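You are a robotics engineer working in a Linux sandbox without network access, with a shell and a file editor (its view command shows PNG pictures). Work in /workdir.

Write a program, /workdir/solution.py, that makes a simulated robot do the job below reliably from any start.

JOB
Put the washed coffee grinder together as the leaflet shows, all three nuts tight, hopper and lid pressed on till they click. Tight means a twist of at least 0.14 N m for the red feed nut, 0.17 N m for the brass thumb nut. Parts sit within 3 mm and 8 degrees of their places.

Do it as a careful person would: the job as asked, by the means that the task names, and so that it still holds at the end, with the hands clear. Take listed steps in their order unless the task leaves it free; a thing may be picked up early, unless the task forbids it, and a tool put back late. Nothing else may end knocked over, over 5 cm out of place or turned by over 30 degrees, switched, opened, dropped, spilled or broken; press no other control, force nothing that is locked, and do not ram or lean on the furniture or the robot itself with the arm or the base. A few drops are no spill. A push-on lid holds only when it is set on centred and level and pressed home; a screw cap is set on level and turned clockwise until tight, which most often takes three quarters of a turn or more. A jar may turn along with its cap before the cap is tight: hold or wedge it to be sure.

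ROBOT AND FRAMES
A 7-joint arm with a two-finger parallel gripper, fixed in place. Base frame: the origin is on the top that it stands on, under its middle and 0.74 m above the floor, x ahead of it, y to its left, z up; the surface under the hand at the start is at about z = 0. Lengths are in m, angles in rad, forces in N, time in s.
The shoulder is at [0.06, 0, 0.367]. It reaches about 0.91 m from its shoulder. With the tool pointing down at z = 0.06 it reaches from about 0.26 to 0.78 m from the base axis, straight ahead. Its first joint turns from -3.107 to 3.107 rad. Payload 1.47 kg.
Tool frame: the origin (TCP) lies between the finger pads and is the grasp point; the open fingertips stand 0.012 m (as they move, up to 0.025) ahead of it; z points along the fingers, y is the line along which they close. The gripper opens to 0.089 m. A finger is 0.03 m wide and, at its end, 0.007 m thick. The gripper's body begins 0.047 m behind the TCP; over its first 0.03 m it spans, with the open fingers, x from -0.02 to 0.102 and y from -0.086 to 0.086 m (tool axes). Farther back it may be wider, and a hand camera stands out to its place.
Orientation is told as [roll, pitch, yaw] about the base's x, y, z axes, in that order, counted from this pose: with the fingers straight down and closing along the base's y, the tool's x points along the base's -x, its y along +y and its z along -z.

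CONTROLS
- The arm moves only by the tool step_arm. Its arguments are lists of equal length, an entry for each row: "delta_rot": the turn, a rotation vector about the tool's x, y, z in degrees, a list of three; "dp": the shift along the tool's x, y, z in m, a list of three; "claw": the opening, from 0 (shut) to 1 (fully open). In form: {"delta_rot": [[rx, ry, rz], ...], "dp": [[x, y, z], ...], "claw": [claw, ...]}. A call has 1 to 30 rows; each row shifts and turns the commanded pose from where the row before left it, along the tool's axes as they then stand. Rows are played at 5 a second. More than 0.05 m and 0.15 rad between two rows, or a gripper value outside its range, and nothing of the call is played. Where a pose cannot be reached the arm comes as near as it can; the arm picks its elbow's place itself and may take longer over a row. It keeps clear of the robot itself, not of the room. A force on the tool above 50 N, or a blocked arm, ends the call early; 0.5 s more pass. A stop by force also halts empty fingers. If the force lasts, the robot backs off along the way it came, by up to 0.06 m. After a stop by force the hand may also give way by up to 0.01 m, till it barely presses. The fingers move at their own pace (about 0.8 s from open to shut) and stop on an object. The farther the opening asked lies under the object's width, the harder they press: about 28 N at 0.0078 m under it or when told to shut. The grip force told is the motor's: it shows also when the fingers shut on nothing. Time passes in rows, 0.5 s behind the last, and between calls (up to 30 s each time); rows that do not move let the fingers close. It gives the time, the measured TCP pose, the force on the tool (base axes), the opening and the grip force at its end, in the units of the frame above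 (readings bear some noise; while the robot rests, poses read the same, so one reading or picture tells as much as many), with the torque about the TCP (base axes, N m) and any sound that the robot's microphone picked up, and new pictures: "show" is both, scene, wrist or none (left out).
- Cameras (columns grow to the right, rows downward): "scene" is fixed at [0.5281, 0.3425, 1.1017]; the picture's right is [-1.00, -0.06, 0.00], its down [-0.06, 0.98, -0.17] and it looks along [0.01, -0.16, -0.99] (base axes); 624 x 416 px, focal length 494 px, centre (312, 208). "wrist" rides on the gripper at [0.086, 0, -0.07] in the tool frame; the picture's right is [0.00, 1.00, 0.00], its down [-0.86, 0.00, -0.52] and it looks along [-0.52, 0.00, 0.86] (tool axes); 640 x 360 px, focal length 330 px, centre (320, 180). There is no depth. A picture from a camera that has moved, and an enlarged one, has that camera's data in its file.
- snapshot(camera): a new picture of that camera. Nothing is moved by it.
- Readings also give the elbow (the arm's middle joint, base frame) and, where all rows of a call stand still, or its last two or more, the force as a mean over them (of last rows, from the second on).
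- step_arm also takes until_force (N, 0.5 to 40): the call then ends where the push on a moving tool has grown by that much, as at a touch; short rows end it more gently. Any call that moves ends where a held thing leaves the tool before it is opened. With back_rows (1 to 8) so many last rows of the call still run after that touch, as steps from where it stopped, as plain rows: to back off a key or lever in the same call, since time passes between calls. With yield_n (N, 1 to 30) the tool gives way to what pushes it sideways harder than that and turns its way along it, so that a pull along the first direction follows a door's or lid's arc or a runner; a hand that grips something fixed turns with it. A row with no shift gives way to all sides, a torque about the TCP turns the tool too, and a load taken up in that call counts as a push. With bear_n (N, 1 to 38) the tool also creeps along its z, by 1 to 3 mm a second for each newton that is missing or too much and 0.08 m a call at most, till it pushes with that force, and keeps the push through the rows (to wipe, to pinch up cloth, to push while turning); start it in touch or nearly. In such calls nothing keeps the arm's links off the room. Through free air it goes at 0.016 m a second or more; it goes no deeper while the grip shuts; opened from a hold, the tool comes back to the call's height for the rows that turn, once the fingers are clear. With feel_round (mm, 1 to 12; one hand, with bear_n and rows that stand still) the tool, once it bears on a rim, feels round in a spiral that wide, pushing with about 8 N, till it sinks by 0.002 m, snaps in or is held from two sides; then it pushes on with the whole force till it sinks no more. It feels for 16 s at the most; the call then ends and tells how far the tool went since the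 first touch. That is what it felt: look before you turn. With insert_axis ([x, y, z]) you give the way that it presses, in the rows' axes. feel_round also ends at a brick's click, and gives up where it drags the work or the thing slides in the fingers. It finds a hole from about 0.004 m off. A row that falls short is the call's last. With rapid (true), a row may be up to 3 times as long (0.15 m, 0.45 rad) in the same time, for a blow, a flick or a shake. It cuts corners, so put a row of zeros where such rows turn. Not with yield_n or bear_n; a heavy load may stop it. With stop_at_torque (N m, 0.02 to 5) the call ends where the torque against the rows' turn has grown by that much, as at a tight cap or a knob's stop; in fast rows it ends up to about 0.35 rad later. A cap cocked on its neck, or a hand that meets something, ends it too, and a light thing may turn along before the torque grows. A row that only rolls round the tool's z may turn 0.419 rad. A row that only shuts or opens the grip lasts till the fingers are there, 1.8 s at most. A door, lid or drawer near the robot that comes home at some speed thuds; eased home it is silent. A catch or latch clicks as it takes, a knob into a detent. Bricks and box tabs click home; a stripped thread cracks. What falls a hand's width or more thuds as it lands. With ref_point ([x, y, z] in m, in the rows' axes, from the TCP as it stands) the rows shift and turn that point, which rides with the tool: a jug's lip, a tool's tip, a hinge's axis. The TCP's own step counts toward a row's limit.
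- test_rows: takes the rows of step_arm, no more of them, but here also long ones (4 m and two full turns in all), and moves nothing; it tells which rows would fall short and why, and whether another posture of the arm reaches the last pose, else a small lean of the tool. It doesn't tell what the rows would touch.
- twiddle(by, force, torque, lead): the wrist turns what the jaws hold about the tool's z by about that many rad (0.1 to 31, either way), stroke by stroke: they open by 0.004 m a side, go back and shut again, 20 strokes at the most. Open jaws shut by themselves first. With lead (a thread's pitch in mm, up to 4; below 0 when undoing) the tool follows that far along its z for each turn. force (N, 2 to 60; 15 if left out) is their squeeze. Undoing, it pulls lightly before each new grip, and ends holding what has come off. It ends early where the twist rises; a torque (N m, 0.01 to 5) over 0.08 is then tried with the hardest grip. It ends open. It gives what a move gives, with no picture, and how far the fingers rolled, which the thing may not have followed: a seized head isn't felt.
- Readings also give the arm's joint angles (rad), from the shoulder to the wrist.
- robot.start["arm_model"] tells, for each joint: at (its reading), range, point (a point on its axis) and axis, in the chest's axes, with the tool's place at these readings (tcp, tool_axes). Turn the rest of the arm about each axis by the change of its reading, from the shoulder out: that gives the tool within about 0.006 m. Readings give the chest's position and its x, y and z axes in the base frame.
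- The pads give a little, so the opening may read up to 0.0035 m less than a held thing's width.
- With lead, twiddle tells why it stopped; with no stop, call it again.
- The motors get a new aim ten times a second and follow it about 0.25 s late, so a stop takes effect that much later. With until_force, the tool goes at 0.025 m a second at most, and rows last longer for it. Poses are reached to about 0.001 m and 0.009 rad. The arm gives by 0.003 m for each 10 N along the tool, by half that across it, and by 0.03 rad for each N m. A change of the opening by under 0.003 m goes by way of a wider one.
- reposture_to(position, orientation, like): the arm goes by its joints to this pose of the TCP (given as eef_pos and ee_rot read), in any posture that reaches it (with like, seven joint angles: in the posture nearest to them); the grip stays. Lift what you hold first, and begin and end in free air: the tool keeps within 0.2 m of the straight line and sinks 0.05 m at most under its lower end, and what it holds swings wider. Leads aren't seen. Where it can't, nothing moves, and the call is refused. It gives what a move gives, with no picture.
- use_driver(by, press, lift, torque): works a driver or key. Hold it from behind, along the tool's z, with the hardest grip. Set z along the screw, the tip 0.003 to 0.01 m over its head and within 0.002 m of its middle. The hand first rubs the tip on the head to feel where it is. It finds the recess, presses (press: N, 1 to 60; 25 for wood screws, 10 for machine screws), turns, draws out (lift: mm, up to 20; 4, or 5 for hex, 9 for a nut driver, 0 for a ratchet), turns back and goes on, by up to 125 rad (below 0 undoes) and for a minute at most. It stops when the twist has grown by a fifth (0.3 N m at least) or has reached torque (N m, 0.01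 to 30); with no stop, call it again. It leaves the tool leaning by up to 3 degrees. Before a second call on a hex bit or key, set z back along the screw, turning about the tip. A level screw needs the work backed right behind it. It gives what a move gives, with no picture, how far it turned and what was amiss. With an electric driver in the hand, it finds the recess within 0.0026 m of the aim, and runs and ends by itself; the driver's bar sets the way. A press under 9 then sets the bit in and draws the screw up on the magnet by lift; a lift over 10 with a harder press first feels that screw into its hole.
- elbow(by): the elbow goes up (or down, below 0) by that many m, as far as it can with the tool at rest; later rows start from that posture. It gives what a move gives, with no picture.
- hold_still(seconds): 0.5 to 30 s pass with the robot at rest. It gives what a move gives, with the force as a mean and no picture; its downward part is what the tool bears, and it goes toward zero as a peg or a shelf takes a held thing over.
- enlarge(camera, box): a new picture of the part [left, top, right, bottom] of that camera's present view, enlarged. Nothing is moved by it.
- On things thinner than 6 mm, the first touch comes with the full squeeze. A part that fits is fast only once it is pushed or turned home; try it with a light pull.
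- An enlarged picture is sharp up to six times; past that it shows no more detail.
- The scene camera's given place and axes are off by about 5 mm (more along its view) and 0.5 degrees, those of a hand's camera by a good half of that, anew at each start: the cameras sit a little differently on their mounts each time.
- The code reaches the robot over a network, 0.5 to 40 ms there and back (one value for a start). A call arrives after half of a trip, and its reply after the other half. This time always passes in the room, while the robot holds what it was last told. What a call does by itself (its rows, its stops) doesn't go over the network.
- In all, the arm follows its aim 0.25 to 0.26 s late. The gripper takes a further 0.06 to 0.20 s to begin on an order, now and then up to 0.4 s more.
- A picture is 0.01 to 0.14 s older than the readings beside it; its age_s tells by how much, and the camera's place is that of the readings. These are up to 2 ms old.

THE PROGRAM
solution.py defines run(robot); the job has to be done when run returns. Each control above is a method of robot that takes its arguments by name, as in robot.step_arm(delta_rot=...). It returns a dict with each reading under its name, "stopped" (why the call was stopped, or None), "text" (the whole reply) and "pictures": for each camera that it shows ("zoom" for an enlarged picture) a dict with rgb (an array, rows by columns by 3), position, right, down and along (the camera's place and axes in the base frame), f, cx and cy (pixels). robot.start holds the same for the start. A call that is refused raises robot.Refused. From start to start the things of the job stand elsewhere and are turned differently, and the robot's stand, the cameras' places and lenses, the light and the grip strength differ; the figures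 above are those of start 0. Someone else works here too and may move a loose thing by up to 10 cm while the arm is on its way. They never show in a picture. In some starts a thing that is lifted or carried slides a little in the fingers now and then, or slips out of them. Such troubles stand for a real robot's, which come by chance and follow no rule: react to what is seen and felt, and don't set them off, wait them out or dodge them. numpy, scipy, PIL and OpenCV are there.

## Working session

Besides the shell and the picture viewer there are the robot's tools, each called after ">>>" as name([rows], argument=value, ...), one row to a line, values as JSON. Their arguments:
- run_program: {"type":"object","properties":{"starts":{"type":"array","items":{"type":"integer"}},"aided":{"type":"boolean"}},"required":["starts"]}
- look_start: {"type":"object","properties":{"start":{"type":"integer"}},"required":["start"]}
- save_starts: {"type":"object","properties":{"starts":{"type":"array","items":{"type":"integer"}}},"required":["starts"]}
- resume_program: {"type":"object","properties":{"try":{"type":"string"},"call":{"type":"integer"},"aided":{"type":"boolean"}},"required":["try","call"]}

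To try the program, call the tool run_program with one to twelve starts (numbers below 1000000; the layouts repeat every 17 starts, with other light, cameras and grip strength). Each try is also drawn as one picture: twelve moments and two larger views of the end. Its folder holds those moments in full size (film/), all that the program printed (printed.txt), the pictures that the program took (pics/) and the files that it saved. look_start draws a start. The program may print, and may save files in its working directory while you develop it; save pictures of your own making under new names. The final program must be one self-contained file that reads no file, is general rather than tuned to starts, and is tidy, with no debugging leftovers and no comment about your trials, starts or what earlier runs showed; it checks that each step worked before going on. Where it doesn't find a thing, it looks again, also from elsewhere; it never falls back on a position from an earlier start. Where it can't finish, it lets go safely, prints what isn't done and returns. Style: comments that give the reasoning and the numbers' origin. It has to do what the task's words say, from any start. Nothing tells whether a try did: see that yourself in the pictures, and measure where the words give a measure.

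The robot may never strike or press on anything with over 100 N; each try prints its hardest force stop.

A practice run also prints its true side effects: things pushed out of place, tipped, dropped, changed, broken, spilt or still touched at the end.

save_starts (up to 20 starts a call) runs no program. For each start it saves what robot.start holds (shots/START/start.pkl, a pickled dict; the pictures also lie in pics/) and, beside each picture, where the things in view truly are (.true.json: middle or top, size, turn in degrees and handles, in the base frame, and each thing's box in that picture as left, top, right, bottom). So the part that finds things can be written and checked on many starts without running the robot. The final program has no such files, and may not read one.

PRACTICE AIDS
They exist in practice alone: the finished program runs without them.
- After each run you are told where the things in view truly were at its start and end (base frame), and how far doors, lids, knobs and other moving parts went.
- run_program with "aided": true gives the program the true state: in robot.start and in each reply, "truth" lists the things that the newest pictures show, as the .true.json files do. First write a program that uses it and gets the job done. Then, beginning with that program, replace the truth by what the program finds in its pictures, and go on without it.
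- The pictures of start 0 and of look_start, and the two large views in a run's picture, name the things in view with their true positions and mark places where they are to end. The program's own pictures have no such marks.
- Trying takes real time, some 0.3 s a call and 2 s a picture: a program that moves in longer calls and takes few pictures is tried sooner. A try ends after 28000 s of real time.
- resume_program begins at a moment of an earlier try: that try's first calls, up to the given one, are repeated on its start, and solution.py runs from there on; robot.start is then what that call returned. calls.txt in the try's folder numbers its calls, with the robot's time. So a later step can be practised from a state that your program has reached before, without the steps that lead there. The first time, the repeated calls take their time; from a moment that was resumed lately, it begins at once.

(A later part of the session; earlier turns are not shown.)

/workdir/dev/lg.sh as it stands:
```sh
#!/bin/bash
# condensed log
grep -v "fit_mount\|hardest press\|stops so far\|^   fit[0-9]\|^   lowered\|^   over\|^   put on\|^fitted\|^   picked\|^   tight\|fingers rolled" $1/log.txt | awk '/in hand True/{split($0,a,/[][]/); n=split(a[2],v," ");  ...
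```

```bash
cd /workdir; dev/lg.sh runs/035_start108 220 | tail -60; cat runs/035_start108/printed.txt | tail -20
```

```text
   survey t22 wall 37 #26 p [372.3 -74.9 200.2] err [-0.2  0.   0. ] w 88.6 F [ 0.8  0.8 -1.1] tw 1.3 lean 0.0 q7 -1.2
   base [ 139.54 -398.09   -0.  ] r[-0.   -0.   87.97] parts 14
   swung to 0.25: 0.19 room 193 err [0.1 0.  0.2]
   calibrated t76 wall 83 #62 p [ 144.3 -395.7  166.1] err [-0.83 -0.    1.1 ] w 88.6 F [ 0.4 -0.6 -0.3] tw 2.3 lean -0.0 q7 -2.3
   base [ 145.14 -395.71   -0.  ] r[ 0.    0.   87.81] mount [ 0.7  -1.    4.03] r[-0.1  -0.12 -0.27] [-5.6  -2.39  0.  ]
   wall [(90.1, 0.283)] leaflet 0.82 [-138.18 -607.95   -0.  ] r[-0.    0.   89.98]
grounds chute: PRETEND too high
   recover t124 wall 130 #100 p [ 227.5 -390.7  168.7] err [0.1 0.  0.2] w 33.2 F [ 0.7 -0.2 -0.2] tw 1.5 lean 0.0 q7 -1.5
   swung to 0.00: -0.02 room 223 err [-0.52  0.19 -0.58]
   spiral True 5 (-0.9,-1.2,104.8|4,2,7|-0.02) (-0.7,-0.9,104.3|3,1,7|-0.05) (-0.6,-0.8,104.1|3,2,6|-0.04) (-0.6,-0.8,103.9|2,3,5|0.00) (-0.8,-0.7,103.7|3,2,7|-0.01)
   spiral True 9 (-0.1,-0.2,91.5|2,3,2|-0.05) (-0.1,-0.2,91.3|2,3,1|-0.04) (-0.2,-0.4,90.8|3,3,2|-0.01) (-0.1,-0.4,90.4|1,3,2|0.01) (-0.1,-0.4,90.3|-2,3,1|0.01) (-0.1,-0.2,90.4|-2,1,1|-0.03) (-0.1,-0.1,90.4|-3,-1,-1|-0.0
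grounds sweeper: PRETEND too high
   recover t220 wall 231 #183 p [ 167.6 -392.2  213.5] err [ 0.17 -0.48  0.13] w 26.6 F [ 0.2 -0.8  0.2] tw 1.4 lean 0.0 q7 -1.4
   swung to 0.25: 0.15 room 224 err [ 0.28 -0.03  0.2 ]
cone burr: PRETEND too high
   recover t302 wall 290 #250 p [ 165.  -392.3  219. ] err [ 0.35 -0.19 -0.69] w 36.8 F [0.1 0.  0.6] tw 1.4 lean 0.0 q7 -1.4
   width 9.3 for 21.5
   width 9.3 for 21.5
red feed nut: the fingers did not close on it
   recover t360 wall 328 #294 p [ 328.2 -698.4  124.2] err [-1.5  -2.37 -0.91] w 33.3 F [ 0.4 -0.7 -0.5] tw -0.1 lean 0.5 q7 0.1
   swung to -0.50: -0.50 room 159 err [-0.3  0.2  0.2]
red feed nut: the hand cannot get at it
   recover t375 wall 376 #308 p [ 198.2 -775.1  137.9] err [-0.63  0.78 -0.17] w 33.3 F [ 0.5  0.9 -0.1] tw 0.9 lean 1.2 q7 -2.0
red feed nut: the hand cannot get at it
   recover t375 wall 412 #308 p [ 198.2 -775.1  137.9] err [-0.63  0.78 -0.17] w 33.3 F [ 0.5  0.9 -0.1] tw 0.9 lean 1.2 q7 -2.0
red feed nut: the hand cannot get at it
   recover t375 wall 449 #308 p [ 198.2 -775.1  137.9] err [-0.63  0.78 -0.17] w 33.3 F [ 0.5  0.9 -0.1] tw 0.9 lean 1.2 q7 -2.0
red feed nut: the hand cannot get at it
   recover t375 wall 484 #308 p [ 198.2 -775.1  137.9] err [-0.63  0.78 -0.17] w 33.3 F [ 0.5  0.9 -0.1] tw 0.9 lean 1.2 q7 -2.0
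red feed nut: the hand cannot get at it
   recover t375 wall 519 #308 p [ 198.2 -775.1  137.9] err [-0.63  0.78 -0.17] w 33.3 F [ 0.5  0.9 -0.1] tw 0.9 lean 1.2 q7 -2.0
red feed nut: the hand cannot get at it
   recover t375 wall 555 #308 p [ 198.2 -775.1  137.9] err [-0.63  0.78 -0.17] w 33.3 F [ 0.5  0.9 -0.1] tw 0.9 lean 1.2 q7 -2.0
red feed nut: the hand cannot get at it
   recover t375 wall 590 #308 p [ 198.2 -775.1  137.9] err [-0.63  0.78 -0.17] w 33.3 F [ 0.5  0.9 -0.1] tw 0.9 lean 1.2 q7 -2.0
red feed nut: the hand cannot get at it
   recover t375 wall 625 #308 p [ 198.2 -775.1  137.9] err [-0.63  0.78 -0.17] w 33.3 F [ 0.5  0.9 -0.1] tw 0.9 lean 1.2 q7 -2.0
red feed nut: the hand cannot get at it
stopped: the red feed nut would not go on
not done: red feed nut, spacer sleeve, spacer sleeve, burr carrier, ring burr, throat plate, brass thumb nut, brass thumb nut, orange scale ring, bean hopper, grinder lid
```

```bash
cd /workdir; wc -l src/*.py dev/*.py; cat src/a_head.py src/d_arm.py
```

```text
    90 src/a_head.py
   161 src/b_shapes.py
   142 src/c_parts.py
   259 src/d_arm.py
   141 src/e_sight.py
    92 src/f_room.py
   215 src/g_scan.py
    65 src/h_eyes.py
   433 src/i_job.py
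   365 src/j_build.py
   302 src/k_fit.py
    77 dev/base0.py
    26 dev/cands.py
    33 dev/common.py
   124 dev/dbg.py
     4 dev/ed.py
    21 dev/fit_base.py
    17 dev/fit_base2.py
    22 dev/fit_base3.py
    20 dev/fit_base4.py
    23 dev/fit_base5.py
    59 dev/fit_parts.py
   111 dev/shapefit.py
    26 dev/t_cal.py
    12 dev/t_hand.py
    74 dev/t_kin.py
    11 dev/t_leaf.py
    30 dev/t_links.py
    20 dev/t_links2.py
    19 dev/t_mount.py
    16 dev/t_null.py
    31 dev/t_plan.py
    15 dev/t_regrasp.py
    15 dev/t_rests.py
    21 dev/t_right.py
     8 dev/t_scan.py
    17 dev/t_seat.py
    23 dev/t_wall.py
    16 dev/x_feel.py
    45 dev/x_first.py
    13 dev/x_hand.py
    16 dev/x_high.py
    46 dev/x_motion.py
    16 dev/x_null.py
    25 dev/x_pop.py
    10 dev/x_pull.py
     7 dev/x_raw.py
    14 dev/x_short.py
    19 dev/x_survey.py
    12 dev/x_swing.py
  3379 total
"""Assembles the coffee grinder in the order of its leaflet."""
import contextlib
import itertools

import cv2
import numpy as np
from scipy.spatial.transform import Rotation

MM = 1e-3
QUARTER, HALF, WHOLE = np.pi / 2, np.pi, 2 * np.pi
UP = np.array([0.0, 0.0, 1.0])


class Trouble(Exception):
    """A step did not work; the message says what was seen or felt."""


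class Slipped(Trouble):
    """The part has left the fingers."""


# ------------------------------------------------------------------ poses

def rot(vector):
    angle = norm(vector)
    x, y, z = np.asarray(vector) / max(angle, 1e-12)
    K = np.array([[0, -z, y], [z, 0, -x], [-y, x, 0]])
    return np.eye(3) + np.sin(angle) * K + (1 - np.cos(angle)) * K @ K


def rotvec(matrix):
    return Rotation.from_matrix(matrix[:3, :3]).as_rotvec()


def pose(place=(0, 0, 0), axes=np.eye(3)):
    T = np.eye(4)
    T[:3, :3], T[:3, 3] = axes, place
    return T


def flat(x, y, yaw=0.0, z=0.0):
    """The pose of something that stands upright."""
    return pose((x, y, z), rot(UP * yaw))


def inv(T):
    return pose(-T[:3, :3].T @ T[:3, 3], T[:3, :3].T)


def apply(T, points):
    return np.asarray(points) @ T[:3, :3].T + T[:3, 3]


def shifted(T, by):
    return pose(T[:3, 3] + by, T[:3, :3])


def at_height(T, z):
    return shifted(T, UP * (z - T[2, 3]))


def yaw_of(T):
    return np.arctan2(T[1, 0], T[0, 0])


def tilt_of(T):
    return np.arccos(np.clip(T[2, 2], -1, 1))


def stands(T):
    return tilt_of(T) < 0.1


def apart(A, B):
    """The level distance between two poses."""
    return norm(A[:2, 3] - B[:2, 3])


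def close(A, B, shift, turn):
    return norm((A - B)[:3, 3]) < shift and norm(rotvec(inv(A) @ B)) < turn


def wrap(angle, period=2 * np.pi):
    return (angle + period / 2) % period - period / 2


def norm(v):
    return float(np.linalg.norm(v))


# -------------------------------------------------------------------- arm

SHOULDER = np.array([0.06, 0.0, 0.367])
HAND_DOWN = np.diag([1.0, -1.0, -1.0])  # fingers down, camera towards +x
ZERO_TURN = np.diag([-1.0, 1.0, -1.0])  # tool axes at roll = pitch = yaw = 0
FULL_WIDTH = 0.089
MAX_TWIST = 2.3  # the last joint ends at 3.1 rad, and the elbow's swing takes up to 0.7
# Past a quarter turn of the third joint, the upper arm tips over backwards as
# the hand goes out, and the elbow cannot come up again.
MAX_SWING = 0.85
ROW_SHIFT, ROW_TURN = 0.045, 0.14  # just under what a row allows
LEVER = 0.3  # about a link's length: it weighs a turn against a shift


def hand(place, heading, lean=0.0):
    """A tool pose: the camera's side faces the heading, and with a lean
    above 0 the fingers point towards that side."""
    return pose(place, rot(UP * heading) @ HAND_DOWN @ rot([0, lean, 0]))


def stance(T):
    """A tool pose as the arm sees it: bearing, radius, height, the twist of
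    the wrist, and the lean about the tool's x and y."""
    x, y, z = T[:3, 3]
    bearing = np.arctan2(y, x - SHOULDER[0])
    down = T[:3, :3].T @ -UP
    axis = np.cross(down, UP)
    lean = axis * np.arctan2(norm(axis), down[2]) / max(norm(axis), 1e-12)
    heading = yaw_of(T[:3, :3] @ rot(lean).T)
    return np.array([bearing, np.hypot(x - SHOULDER[0], y), z,
                     wrap(heading - bearing), lean[0], lean[1]])


def from_stance(s):
    bearing, radius, z, twist = s[:4]
    place = (SHOULDER[0] + radius * np.cos(bearing), radius * np.sin(bearing), z)
    return hand(place, bearing + twist) @ pose(axes=rot([s[4], s[5], 0]))


def arc(A, B):
    """Rows from A to B round the shoulder, never winding the wrist past its stop."""
    a, b = stance(A), stance(B)
    d = b - a
    shift = norm([d[0] * max(a[1], b[1]), d[1], d[2]])
    turn = abs(d[0] + d[3]) + norm(d[4:])
    n = int(np.ceil(max(shift / ROW_SHIFT, turn / ROW_TURN, abs(d[3]) / 0.25, 1e-6)))
    return [from_stance(a + d * k / n) for k in range(1, n + 1)]


def straight(A, B, step=ROW_SHIFT):
    shift, turn = B[:3, 3] - A[:3, 3], rotvec(inv(A) @ B)
    n = int(np.ceil(max(norm(shift) / step, norm(turn) / ROW_TURN, 1e-6)))
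    return [pose(A[:3, 3] + shift * k / n, A[:3, :3] @ rot(turn * k / n))
            for k in range(1, n + 1)]


def tip_reach(width):
    """How far the fingertips stand ahead of the TCP. They swing on 55 mm
    links, from 12 mm when open to 25 mm when nearly shut."""
    out = 0.0355 - (FULL_WIDTH - width) / 2
    return np.sqrt(0.055 ** 2 - out ** 2) - 0.030


class Chain:
    """The arm's joints, and its links as balls."""
    # For the links after joints 2 to 6: x, y, z and radius in mm, in the base
    # frame with all joints at zero, from the arm's outline in scene pictures.
    LINKS = [[(60, 65, 470, 48), (60, 0, 550, 48)],
             [(112, 25, 660, 48), (60, 0, 600, 46)],
             [(112, -70, 660, 52), (50, -65, 690, 48), (40, -62, 735, 46), (35, 0, 810, 44)],
             [(35, 0, 850, 42), (35, -55, 910, 35), (35, -62, 1002, 36)],
             [(35, 15, 1002, 54), (-41, 0, 990, 45), (-41, 0, 1060, 42)]]

    def __init__(self, start):
        model = start["arm_model"]
        chest = pose(start["chest position"], np.array(start["chest axes"]).T)
        self.at, self.range = np.array(model["at"]), np.array(model["range"])
        self.points = apply(chest, model["point"])
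        self.axes = np.array([chest[:3, :3] @ a / norm(a) for a in model["axis"]])
        self.tool = chest @ pose(model["tcp"], np.array(model["tool_axes"]).T)
        self.links = [np.c_[apply(inv(T), link[:, :3]), link[:, 3]] for T, link in zip(
            self.frames(np.zeros(7))[1:], (np.array(link) * MM for link in self.LINKS))]

    def frames(self, q):
        """How each link has moved since the model was given."""
        frames = [np.eye(4)]
        for point, axis, angle in zip(self.points, self.axes, q - self.at):
            R = rot(axis * angle)
            frames.append(frames[-1] @ pose(point - R @ point, R))
        return np.array(frames[1:])

    def balls(self, q):
        return np.vstack([np.c_[apply(T, link[:, :3]), link[:, 3]]
                          for T, link in zip(self.frames(q)[1:], self.links)])

    def motion(self, q):
        """The tool's pose, and its Jacobian with the turns weighed by LEVER."""
        frames = self.frames(q)
        T, turns = frames[-1] @ self.tool, frames[:, :3, :3]
        axes = (turns @ self.axes[..., None])[..., 0]
        points = (turns @ self.points[..., None])[..., 0] + frames[:, :3, 3]
        return T, np.vstack([np.cross(axes, T[:3, 3] - points).T, LEVER * axes.T])

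    def is_nimble(self, q):
        """With the hand in line with the forearm, the tool hardly follows sideways.
        Elsewhere a radian of the joints moves it by 50 mm or more, whichever way."""
        return np.linalg.svd(self.motion(q)[1], compute_uv=False)[-1] > 0.028

    def solve(self, goal, q, swings):
        """Joint angles for the pose, by the smallest steps from q, or None. The
        joints' ends are spared, and the elbow is never quite straight."""
        low, high = self.range[:, 0] + 0.05, self.range[:, 1] - 0.05
        low[3] = 0.55
        for _ in range(25):
            T, J = self.motion(q)
            error = np.r_[goal[:3, 3] - T[:3, 3], LEVER * rotvec(goal @ inv(T))]
            if norm(error) < 0.5 * MM:
                return q
            J[:, 2] *= swings
            step = np.linalg.solve(J.T @ J + 1e-4 * np.eye(7), J.T @ error)
            q = np.clip(q + step * min(1, 0.4 / np.abs(step).max()), low, high)
        return None

    def posture(self, goal, swing=0.0):
        """Elbow-up joint angles for the pose, with the third joint at swing."""
        bearing, _, _, twist = stance(goal)[:4]
        return self.solve(goal, np.array([bearing - swing, 0.3, swing, 1.8, 0, 1, -twist]), False)

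    def follow(self, path, q, swings):
        """The joint angles along the poses, as far as they can be followed. With the
        third joint free to swing, they are within 0.03 rad of those that the robot takes."""
        postures = []
        for T in path:
            if q is None or (q := self.solve(T, q, swings)) is None or abs(q[2]) > MAX_SWING:
                break
            postures.append(q)
        return postures


class Arm:
    """The robot's controls, in poses of the base frame."""

    def __init__(self, robot):
        self.robot, self.chain, self.heard = robot, Chain(robot.start), ""
        self.note(robot.start)
        self.aim, self.opening = self.tool, FULL_WIDTH

    def note(self, reply):
        turn = Rotation.from_euler("xyz", reply["ee_rot"]).as_matrix()
        self.tool = pose(reply["eef_pos"], turn @ ZERO_TURN)
        self.width, self.joints = reply["width"], np.array(reply["joint angles"])
        self.force = np.array(reply.get("mean force", reply["force"]))
        self.torque = np.array(reply["wrist_torque"])
        self.stopped = reply.get("stopped") or ""
        self.heard += reply.get("heard", "")
        self.reply = reply

    def call(self, control, **arguments):
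        try:
            self.note(getattr(self.robot, control)(**arguments))
        except self.robot.Refused as refusal:
            raise Trouble("the robot refused: %s" % refusal) from None
        if "left the tool" in self.stopped:
            self.aim = self.tool
            raise Slipped("it has slipped out of the fingers")

    def special(self, control, **arguments):
        """A control that moves the arm by itself, and leaves its aim where it ends."""
        self.call(control, **arguments)
        self.aim = self.tool

    def catches(self):
        """How many catches hold: they snap as they take, and pop as they let go."""
        return self.heard.count("snap") - self.heard.count("pop")

    def rest(self):
        self.call("hold_still", seconds=0.5)

    def can_play(self, path):
        """Asks the robot, which alone knows where it would be in its own way."""
        every = 1 + len(path) // 30
        try:
            return "would fall short" not in self.robot.test_rows(
                **self.rows(path[::-every][::-1]))
        except self.robot.Refused:
            return False

    def rows(self, path):
        steps = [inv(A) @ B for A, B in zip([self.aim] + path, path)]
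        return dict(delta_rot=[np.degrees(rotvec(S)).tolist() for S in steps],
                    dp=[S[:3, 3].tolist() for S in steps],
                    claw=[self.opening / FULL_WIDTH] * len(steps))

    def is_at(self, goal):
        # Pressing, the tool stays behind its aim by up to 1 mm for each newton.
        return close(goal, self.tool, (6 + norm(self.force)) * MM, 0.04)

    def play(self, path, **options):
        """Plays the poses as rows. Tells whether the tool got to the last one."""
        for k in range(0, len(path), 30):
            part = path[k:k + 30]
            self.call("step_arm", **self.rows(part), show="none", **options)
            if (not self.stopped and not self.is_at(part[-1]) and norm(self.force) < 5
                    and close(part[-1], self.tool, 0.025, 0.1)):
                # Rows are steps, so errors add up on a long way: one more makes them good.
                self.aim = self.tool
                self.call("step_arm", **self.rows(part[-1:] * 2), show="none", **options)
            # The aim stays as commanded, unless the call was cut short.
            if self.stopped or not self.is_at(part[-1]):
                self.aim = self.tool
                return False
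            self.aim = part[-1]
        return True

    def move(self, goal, step=ROW_SHIFT, **options):
        return self.play(straight(self.aim, goal, step), **options)

    def lower(self, z, force=5.0, step=2 * MM):
        """Straight down to that height or to a touch; tells whether it touched."""
        goal = at_height(self.aim, z)
        touched = not self.move(goal, step, until_force=force)
        if touched and apart(goal, self.tool) < 3 * MM:
            self.aim = at_height(goal, self.tool[2, 3])  # a touch leaves the aim on its line
        return touched

    def settle(self, goal):
        """The joints stick by up to 1 mm, so aim past the goal by what is missing.
        Tells whether the tool ends near it."""
        for _ in range(4):
            shift, turn = (goal - self.tool)[:3, 3], rotvec(goal @ inv(self.tool))
            if norm(shift[:2]) < 0.35 * MM and abs(shift[2]) < MM and norm(turn) < 0.006:
                break
            self.move(pose(self.aim[:3, 3] + 0.7 * shift, rot(0.7 * turn) @ self.aim[:3, :3]))
        return close(goal, self.tool, 3 * MM, 0.03)

    def reposture(self, goal, joints):
        angles = Rotation.from_matrix(goal[:3, :3] @ ZERO_TURN).as_euler("xyz")
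        self.special("reposture_to", position=goal[:3, 3].tolist(), orientation=angles.tolist(),
                     like=joints.tolist())

    def swing_elbow(self, swing):
        """Turns the third joint to that angle with the hand in its place. The
        joints move straight there, so steps of 0.35 rad keep it within 6 mm."""
        here, now = self.aim, self.joints[2]
        for angle in np.linspace(now, swing, int(abs(swing - now) / 0.35) + 2)[1:]:
            joints = self.chain.posture(here, angle)
            if joints is not None:
                self.reposture(here, joints)

    def unwind(self, joint):
        """Rolls the hand till the last joint is back at that angle."""
        by = joint - self.joints[6]
        rows = int(abs(by) / 0.4) + 1
        self.play([self.aim @ flat(0, 0, by * k / rows) for k in range(1, rows + 1)])

    def grip(self, opening):
        self.opening = float(np.clip(opening, 0, FULL_WIDTH))
        self.play([self.aim] * 4)
```

```bash
cd /workdir; cat src/i_job.py
```

```text
# -------------------------------------------------------------- workplace

HIGH = 0.37  # a TCP height that clears the leaflet with any part in hand
PLAIN = 0.65  # the leaflet scores less only where little of it shows
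SURE = 0.55  # share of edges found: 0.7 or more if a part is there, under 0.4 if not
# The hand camera's mount is told to about 3 mm across its view, 7 along it and 6 mrad.
MOUNT_GIVE = np.array([3 * MM, 3 * MM, 7 * MM, 0.006, 0.006, 0.006])


class Thing:
    """A part at a pose. One that is in doubt may lie quite another way."""

    def __init__(self, kind, T, grip=None, doubt=False):
        self.kind, self.pose, self.grip, self.doubt = kind, T, grip, doubt
        self.measured = False  # from close by

    def points(self):
        return apply(self.pose, self.kind.shape.points)

    def on_table(self):
        """Whether it stands upright on the table."""
        return stands(self.pose) and self.pose[2, 3] < 0.01

    def balls(self):
        return np.pad(self.points()[::3], [(0, 0), (0, 1)])


def best_fit(shape, guesses, pictures, give, **options):
    """The pose and the share of found edges for the guess that fits best."""
    return max((fit(shape, T, pictures, give, **options)[:2] for T in guesses),
               key=lambda result: result[1])


class Workplace:
    """Knows what stands where, and moves the hand among it."""

    def __init__(self, robot):
        self.arm = Arm(robot)
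        self.eyes = Eyes(robot, self.arm)
        self.leaflet = self.base = None
        self.leaflet_score = 0.5  # the least that counts as a find
        self.loose, self.fitted = [], []  # the poses of fitted parts are on the base
        self.held = None  # its pose is in the tool frame
        self.lost = {}  # for a kind of which a part went astray: where that was
        self.table = np.zeros((0, 3))  # the corners of as much of it as has been seen
        self.lengthwise = 0.0  # the heading of its longest side

    # ---- moving

    def grinder(self):
        if self.base is None:
            return []
        return [(BASE, self.base)] + [(t.kind.shape, self.base @ t.pose) for t in self.fitted]

    def standing(self, *but):
        things = [(t.kind.shape, t.pose) for t in self.loose if t not in but]
        return things + self.grinder() + [(LEAFLET, self.leaflet)] * (self.leaflet is not None)

    def walls(self):
        """The table stands against a wall, behind the leaflet. Till that has
        been found, there may be one on either long side."""
        if self.leaflet is None:
            yaws, inside = self.lengthwise + np.array([0, HALF]), self.table
        else:
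            yaws = [yaw_of(self.leaflet) + wrap(self.lengthwise - yaw_of(self.leaflet), QUARTER)]
            inside = np.vstack([self.table, apply(self.leaflet, LEAFLET.points)])
        backs = [(W, apply(inv(W), inside)[:, 1].max()) for W in (flat(0, 0, yaw) for yaw in yaws)]
        # The robot's stand takes up 0.2 m in any case.
        return [Block(W, (-3, max(back, 0.2), -1), (3, 3, 2)) for W, back in backs]

    def ground(self):
        """Points 20 mm apart that lie 70 mm or more inside the table."""
        outline = self.table[:, :2].astype(np.float32)
        xs, ys = (np.arange(lo, hi, 0.02) for lo, hi in zip(outline.min(0), outline.max(0)))
        return np.array([(x, y, 0) for x in xs for y in ys
                         if cv2.pointPolygonTest(outline, (float(x), float(y)), True) > 0.07])

    def obstacles(self, *but):
        return self.walls() + [b for shape, T in self.standing(*but) for b in blocks_of(shape, T)]

    def blocks(self, *but):
        return STAND + self.obstacles(*but)

    def arm_room(self, postures):
        """The least gap between the arm's links and the room."""
        balls = np.vstack([self.arm.chain.balls(q) for q in postures])
        return min((block.distance(balls[:, :3]) - balls[:, 3]).min()
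                   for block in self.obstacles() + [TABLE] if block.top > 0.05 or block is TABLE)

    def reaches(self, path, spare=1.0):
        """Whether the arm can follow the poses nimbly, with its links 20 mm clear
        and its elbow 0.1 rad short of its end. The way to a pose that has been
        chosen so makes do with less to spare."""
        chain = self.arm.chain
        postures = chain.follow(path, chain.posture(path[0]), swings=False)
        return (len(postures) == len(path) and (spare < 1 or all(map(chain.is_nimble, postures)))
                and max(q[3] for q in postures) < chain.range[3, 1] - 0.1 * spare
                and max(abs(stance(T)[3]) for T in path) < MAX_TWIST + 0.3
                and self.arm_room(postures) > 0.02 * spare)

    def route(self, goal):
        """Up, round and down, no higher than it takes to pass 20 mm clear.
        Close to the shoulder the arm cannot lift straight, so up may be outward too."""
        start, near = self.arm.aim, self.obstacles()
        balls = hand_balls(max(self.arm.width, self.arm.opening * (self.held is None)))
        if self.held:
            balls = np.vstack([balls, self.held.balls()])
        blocks = near + [CLUTTER]
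        if self.base is not None:
            # The base may have been moved by 0.1 m too; its studs are cleared by 8 mm.
            blocks.append(Block(self.base, (-0.17, -0.11, 0), (0.17, 0.11, BASE.height - 0.012)))
        # Closer than 10 mm to the stand only where the way begins or ends as close.
        least = min(clearance([start, goal], balls, STAND) - 2 * MM, 0.01)
        lowest = HIGH if self.leaflet is None else min(start[2, 3], goal[2, 3])
        heights = np.r_[np.arange(lowest, HIGH, 0.015), HIGH]
        for outward, z in itertools.product((0, 0.03, 0.07), heights):
            up, over = (at_height(T, max(z, T[2, 3])) for T in (start, goal))
            up = from_stance(stance(up) + [0, outward, 0, 0, 0, 0])
            rise, across = straight(start, up, 0.02 if outward else ROW_SHIFT), arc(up, over)
            if (clearance([up] + across, balls, blocks) > 0.02
                    and clearance(across, balls, STAND) > least
                    and (not outward or clearance(rise, balls, near) > 8 * MM)):
                # Rows that stand still keep the lagging arm from cutting corners.
                path = rise + [up] + across + [over] + straight(over, goal)
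                if self.reaches(path, spare=0.4):
                    return path
        return None

    def can_go(self, goal, *then):
        route = self.route(goal)
        return route is not None and self.arm.can_play(route + list(then))

    def mind_elbow(self, path):
        """The robot shares each turn between its first and third joints, so the
        elbow drifts aside. It is set back where the drift would pass 0.5 rad, or
        swung to where it stays 40 mm clear. Returns how many rows that will do for."""
        arm, chain = self.arm, self.arm.chain

        def cost(q):
            postures = chain.follow(path, q, swings=True)
            if not postures:
                return 1.0
            drift = abs(postures[-1][2]) + 1 - len(postures) / len(path)
            return max(0.04 - self.arm_room(postures), 0) + 0.02 * drift

        as_it_is = cost(arm.joints) - 0.01
        if as_it_is > 0:
            least, swing = min((cost(chain.posture(arm.aim, swing)) + 0.005 * abs(swing), swing)
                               for swing in np.arange(-0.75, 0.8, 0.25))
            if least < as_it_is + 0.005:
                arm.swing_elbow(swing)
        return max(len(chain.follow(path, arm.joints, swings=True)), 1)

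    def go(self, goal, then=None):
        """Takes the hand to the goal, and readies the elbow for a move on from there."""
        arm, near = self.arm, close(self.arm.aim, goal, 0.012, 0.1)
        path = straight(arm.aim, goal) if near else self.route(goal)
        if path is None:
            raise Trouble("there is no clear way for the hand")
        while path:
            rows = len(path) if near else self.mind_elbow(path)
            if not arm.play(straight(arm.aim, path[0]) + path[1:rows]):
                raise Trouble("the hand did not get there: %s" % (arm.stopped or "it fell short"))
            path = path[rows:]
        if then is not None:
            self.mind_elbow(straight(goal, then, 0.02))
        if not close(arm.aim, arm.tool, 1.5 * MM, 0.012):
            arm.aim = arm.tool  # touches shift the robot's own aim a little; follow it

    def unfold(self):
        """Brings the arm into its elbow-up posture, high over the table."""
        arm = self.arm
        arm.move(at_height(arm.aim, max(HIGH, arm.aim[2, 3])))
        goal = from_stance([stance(arm.aim)[0], 0.31, HIGH, 0, 0, 0])
        arm.reposture(goal, arm.chain.posture(goal))

    def view_pose(self, target, distance, twist, lean):
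        """A tool pose from which the hand camera looks at the target, or None."""
        T = hand(target, stance(pose(target, HAND_DOWN))[0] + twist, lean)
        camera = T @ self.eyes.mount
        T = shifted(T, target - camera[:3, 3] - distance * camera[:3, 2])
        if self.reaches([T]) and clearance([T], hand_balls(FULL_WIDTH), self.blocks()) > 0.022:
            return T
        return None

    def viewpoints(self, target, distance):
        """Takes the hand camera to one side of the target after another, some 25
        degrees apart at least. The steepest view comes first."""
        taken = []
        for farther, lean, twist in itertools.product(
                (0, 0.08), (0.3, 0, 0.6, 0.9, -0.3, 1.2), (0, 1.5, -1.5, 0.8, -0.8, 2.2, -2.2)):
            goal = self.view_pose(target, distance + farther, twist, lean)
            if goal is None:
                continue
            along, eye = (goal @ self.eyes.mount)[:3, 2:].T
            before = target - 0.02 * along  # the target itself may lie within a stud
            hidden = any(shape.hides(apply(inv(T), [before]), apply(inv(T), eye))[0]
                         for shape, T in self.standing() if shape in (BASE, LEAFLET))
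            if not hidden and all(along @ other < 0.9 for other in taken) and self.can_go(goal):
                taken.append(along)
                self.go(goal)
                yield

    def close_ups(self, target, radius, count=2):
        """Pictures of all within that radius of the target, from different sides."""
        around = target + radius * np.vstack([np.eye(3), -np.eye(3)])
        sides = itertools.islice(self.viewpoints(target, 0.19 + radius / 2), count)
        return [self.eyes.hand_view(around) for _ in sides]

    def views(self, around):
        """Pictures of the table from both cameras, spreading out from that point.
        The arm hides another part of it from the scene camera each time."""
        left = [p for p in self.ground() if 0.25 < norm(p[:2] - SHOULDER[:2]) < 0.75]
        point, distance = around * [1, 1, 0] + 0.01 * UP, 0.3
        while point is not None:
            for _ in itertools.islice(self.viewpoints(point, distance), 2 if distance < 0.4 else 1):
                yield self.eyes.hand_view()
                yield self.eyes.scene_view()
            point, distance = min(left, key=lambda p: norm((p - around)[:2]), default=None), 0.47
            left = [p for p in left if norm(p - point) > 0.2]

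    # ---- looking

    def note_table(self, view):
        """Widens the table's outline by what a scene picture shows of it."""
        hull = cv2.convexHull(cv2.findNonZero(view.table.astype(np.uint8)))
        corners = view.on_level(cv2.approxPolyDP(hull, 3, True)[:, 0].astype(float))
        if not len(self.table):
            # Sides along the picture's border are not the table's.
            sides = [b - a for a, b in zip(corners, np.roll(corners, 1, 0))
                     if view.source.shows(view.source.pixels((a + b) / 2), 15)]
            self.lengthwise = np.arctan2(*max(sides, key=norm)[1::-1])
        corners = np.vstack([self.table, corners])
        outermost = cv2.convexHull(corners[:, :2].astype(np.float32), returnPoints=False)
        self.table = corners[outermost[:, 0]]

    def take_in(self, picture, within=None, sought=None):
        """Notes what the picture shows of the things that stand on the table.
        New ones of the sought kind are left to the caller."""
        view = TopView(picture)
        if not picture.in_front:
            self.note_table(view)
        if self.leaflet_score < PLAIN:
            score, T = view.find_leaflet()
            if score > self.leaflet_score:
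                self.leaflet_score, self.leaflet = score, T
        done = [t.kind for t in self.fitted + [self.held] if t]
        kinds = [k for k in STEPS if done.count(k) < len(k.seats)]
        upright = [t for t in self.loose if t.on_table()]
        seen = []
        for score, kind, T in view.find(kinds + [GRINDER] * (self.base is None),
                                        self.standing(*upright), within):
            if kind is GRINDER:
                self.base = T if self.base is None else self.base
                continue
            others = sorted((t for t in upright if t.kind is kind and t not in seen),
                            key=lambda t: apart(t.pose, T))
            if others and apart(others[0].pose, T) < 0.02:
                thing = others[0]
                if thing.measured and apart(thing.pose, T) < 0.01:
                    T = thing.pose
            elif ([t.kind for t in self.loose] + done).count(kind) < len(kind.seats):
                if kind is sought:
                    continue
                thing = Thing(kind, T, doubt=kind in self.lost)
                self.loose.append(thing)
            elif others and score > 0.7 and apart(others[0].pose, T) < 0.13:
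                thing = others[0]  # someone has moved it
            else:
                continue
            thing.pose = T
            seen.append(thing)
        return view

    def survey(self):
        self.take_in(self.eyes.scene_view())
        views = self.views(self.arm.tool[:3, 3])
        parts = sum(len(kind.seats) for kind in STEPS)
        while self.base is None or self.leaflet_score < PLAIN or len(self.loose) < parts:
            picture = next(views, None)
            if picture is None:
                break  # parts are looked for again when their turn comes
            self.take_in(picture)
        if self.base is None or self.leaflet is None:
            raise Trouble("the base and the leaflet are not both to be seen")

    def find_base(self):
        """Finds the base in the hand camera's view, roughly, whatever is on it."""
        for _ in itertools.islice(self.viewpoints(self.base[:3, 3] + 0.15 * UP, 0.3), 4):
            picture = self.eyes.hand_view()
            view = TopView(picture)
            guesses = [view.try_kind(GRINDER, np.eye(4), u, v)[1] for u, v, radius in view.spots()
                       if radius > 35 and apart(pose(view.on_level((u, v))), self.base) < 0.22]
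            T, share = max((self.fit_base([picture], T, 5 * MM) for T in guesses + [self.base]),
                           key=lambda result: result[1])
            if share > 0.5:
                self.base = T
                return
        raise Trouble("the base is not to be seen near where it was")

    def calibrate(self):
        """Corrects the hand camera's mount, and with that the scene camera's place."""
        rough = self.base
        if not any(self.measure_mount() for _ in range(3)):
            raise Trouble("the views of the base do not agree")
        # All else that the scene camera showed is off by as much as the base was,
        # unless that is more than the camera's error and the base has been moved.
        error = (rough - self.base)[:3, 3] * (apart(rough, self.base) < 0.03)
        self.eyes.scene_error += error
        self.table -= error
        self.leaflet = shifted(self.leaflet, -error)
        for thing in self.loose:
            thing.pose = shifted(thing.pose, -error)

    def measure_mount(self):
        """Looks at the base from several sides. Only the camera's true mount makes
        these views agree, so they fix both that and the base. Tells whether they do."""
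        self.eyes.mount, pictures = self.eyes.told, []
        self.find_base()
        for twist, lean in ((0, 0.35), (2.1, 0), (-2.1, 0)):
            goals = (self.view_pose(apply(self.base, (0, 0, 0.09)), distance, twist, lean)
                     for distance in (0.2, 0.24, 0.28))
            goal = next((T for T in goals if T is not None and self.can_go(T)), None)
            if goal is not None:
                self.go(goal)
                pictures.append(self.eyes.hand_view(apply(self.base, np.vstack(BASE.lumps[1:]))))
        self.guess_mount(pictures)
        self.fit_mount(pictures, 2.5 * MM)
        # With the shaft where a held part will be, errors cancel just there.
        for twist in (-2.3, -0.8, 0.8, 2.3):
            goal = hand(apply(self.base, (0, 0, 0.165)), stance(self.base)[0] + twist)
            gap = clearance([goal], hand_balls(FULL_WIDTH), self.blocks())
            if gap > 0.01 and self.can_go(goal):
                self.go(goal)
                pictures.append(self.eyes.hand_view(
                    apply(self.base, np.vstack([BASE.lumps[1], BASE.lumps[4]]))))
                self.fit_mount(pictures, 2.5 * MM)
        return len(pictures) > 3 and self.fit_mount(pictures, 1.5 * MM) > SURE

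    def correct_mount(self, change, pictures):
        self.eyes.mount = self.eyes.mount @ change
        for picture in pictures:
            picture.camera = picture.tool @ self.eyes.mount

    def guess_mount(self, pictures):
        """A fit finds edges from 4 mm off only, so each picture is first searched
        alone. It shows the base shifted by as much as the mount is, the other way."""
        steps = np.arange(-12, 13, 4) * MM
        guesses = [shifted(self.base, (x, y, 0)) for x in steps for y in steps]
        rows = [np.c_[np.zeros((3, 2)), np.diag(MM / MOUNT_GIVE[:3]), np.zeros(3)]]
        for picture in pictures:
            T, _ = best_fit(BASE, guesses, [picture], [5 * MM] * 3 + [0, 0, 0.03], reach=4 * MM)
            rows.append(np.c_[np.eye(3, 2), -picture.camera[:3, :3], (T - self.base)[:3, 3]])
        rows = np.vstack(rows)
        x, y, *shift = np.linalg.lstsq(rows[:, :5], rows[:, 5], rcond=None)[0]
        self.base = shifted(self.base, (x, y, 0))
        self.correct_mount(pose(shift), pictures)

    def fit_mount(self, pictures, reach):
        self.base, share, change = fit(BASE, self.base, pictures, [3 * MM, 3 * MM, 0, 0, 0, 0.03],
                                       reach=reach, camera_give=MOUNT_GIVE)
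        self.correct_mount(change, pictures)
        return share

    def fit_base(self, pictures, guess, reach=3 * MM):
        """The base's pose and the share of its edges found, past all that is on it."""
        for picture in pictures if self.held else []:
            picture.in_front[2:] = [(self.held.kind.shape, picture.tool @ self.held.pose)]
        return fit(BASE, guess, pictures, [reach, reach, 0, 0, 0, 10 * reach], reach=reach,
                   blockers=[(t.kind.shape, guess @ t.pose) for t in self.fitted])[:2]

    def base_stayed(self):
        """Checks the base from where the hand is. With much of it hidden, that
        is good to 1.3 mm and 0.025 rad only."""
        T, share = self.fit_base([self.eyes.hand_view()], self.base)
        slack = np.interp(share, (0.6, 0.85), (2.0, 1.0))
        return share > 0.45 and close(T, self.base, slack * MM, slack * 0.016)

    def measure_base(self):
        """Measures the base anew from three sides, after a search if need be."""
        for search in (False, True):
            if search:
                self.find_base()
            pictures = self.close_ups(self.base[:3, 3] + 0.145 * UP, 0.08, 3)
            T, share = self.fit_base(pictures, self.base)
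            if share > 0.5:
                self.base = self.fit_base(pictures, T, 1.5 * MM)[0]
                return
        raise Trouble("the base cannot be measured")

    def examine(self, kind, T):
        """Finds out how a part lies that may have fallen, and notes it. Returns
        it, or None if close pictures from two sides do not show it."""
        shape, middle = kind.shape, apply(T, kind.shape.weight)
        pictures, guesses = self.close_ups(middle, shape.radius + 0.035), [T]
        for picture in pictures:
            view = TopView(picture)
            expected = view.pixels(middle)
            u, v = next((spot[:2] for spot in view.spots()
                         if norm(spot[:2] - expected) < 15 + shape.radius / MM / 2), expected)
            guesses += [view.try_kind(kind, rest, u, v)[1] for rest in kind.rests]
        # It may lean on something, or rest a little otherwise than reckoned.
        options = dict(give=[3 * MM, 3 * MM, MM, 0.04, 0.04, 0.15], blockers=self.standing(),
                       reach=2.5 * MM)
        T, share = best_fit(shape, guesses, pictures, **options)
        if share < 0.75:
            middle = pose(apply(T, shape.weight))
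            guesses = [set_on(shape, middle @ pose(axes=rot([x, y, 0])) @ inv(middle) @ T, 0)
                       for x, y in itertools.product((0, -0.15, 0.15, -0.3, 0.3), repeat=2)]
            T, share = best_fit(shape, [T] + guesses, pictures, **options)
        if share < SURE:
            return None
        if shape in REVERSIBLE and T[2, 2] < -0.5:
            T = T @ pose((0, 0, shape.height), HAND_DOWN)
        thing = Thing(kind, flat(*T[:2, 3], yaw_of(T)) if stands(T) and T[2, 3] < 0.01 else T)
        thing.measured = True
        self.loose.append(thing)
        return thing

    def look_for(self, kind):
        """Finds a part that is not where it was, however it lies."""
        tried = []
        for picture in self.views(self.lost.get(kind, self.arm.tool[:3, 3])):
            view = self.take_in(picture, sought=kind)
            for _, _, T in view.find([kind], self.standing(), fallen=True):
                if all(apart(T, other) > 0.015 for other in tried):
                    tried.append(T)
                    thing = self.examine(kind, T)
                    if thing is not None:
                        return thing
        raise Trouble("the %s is nowhere to be seen" % kind.name)
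```

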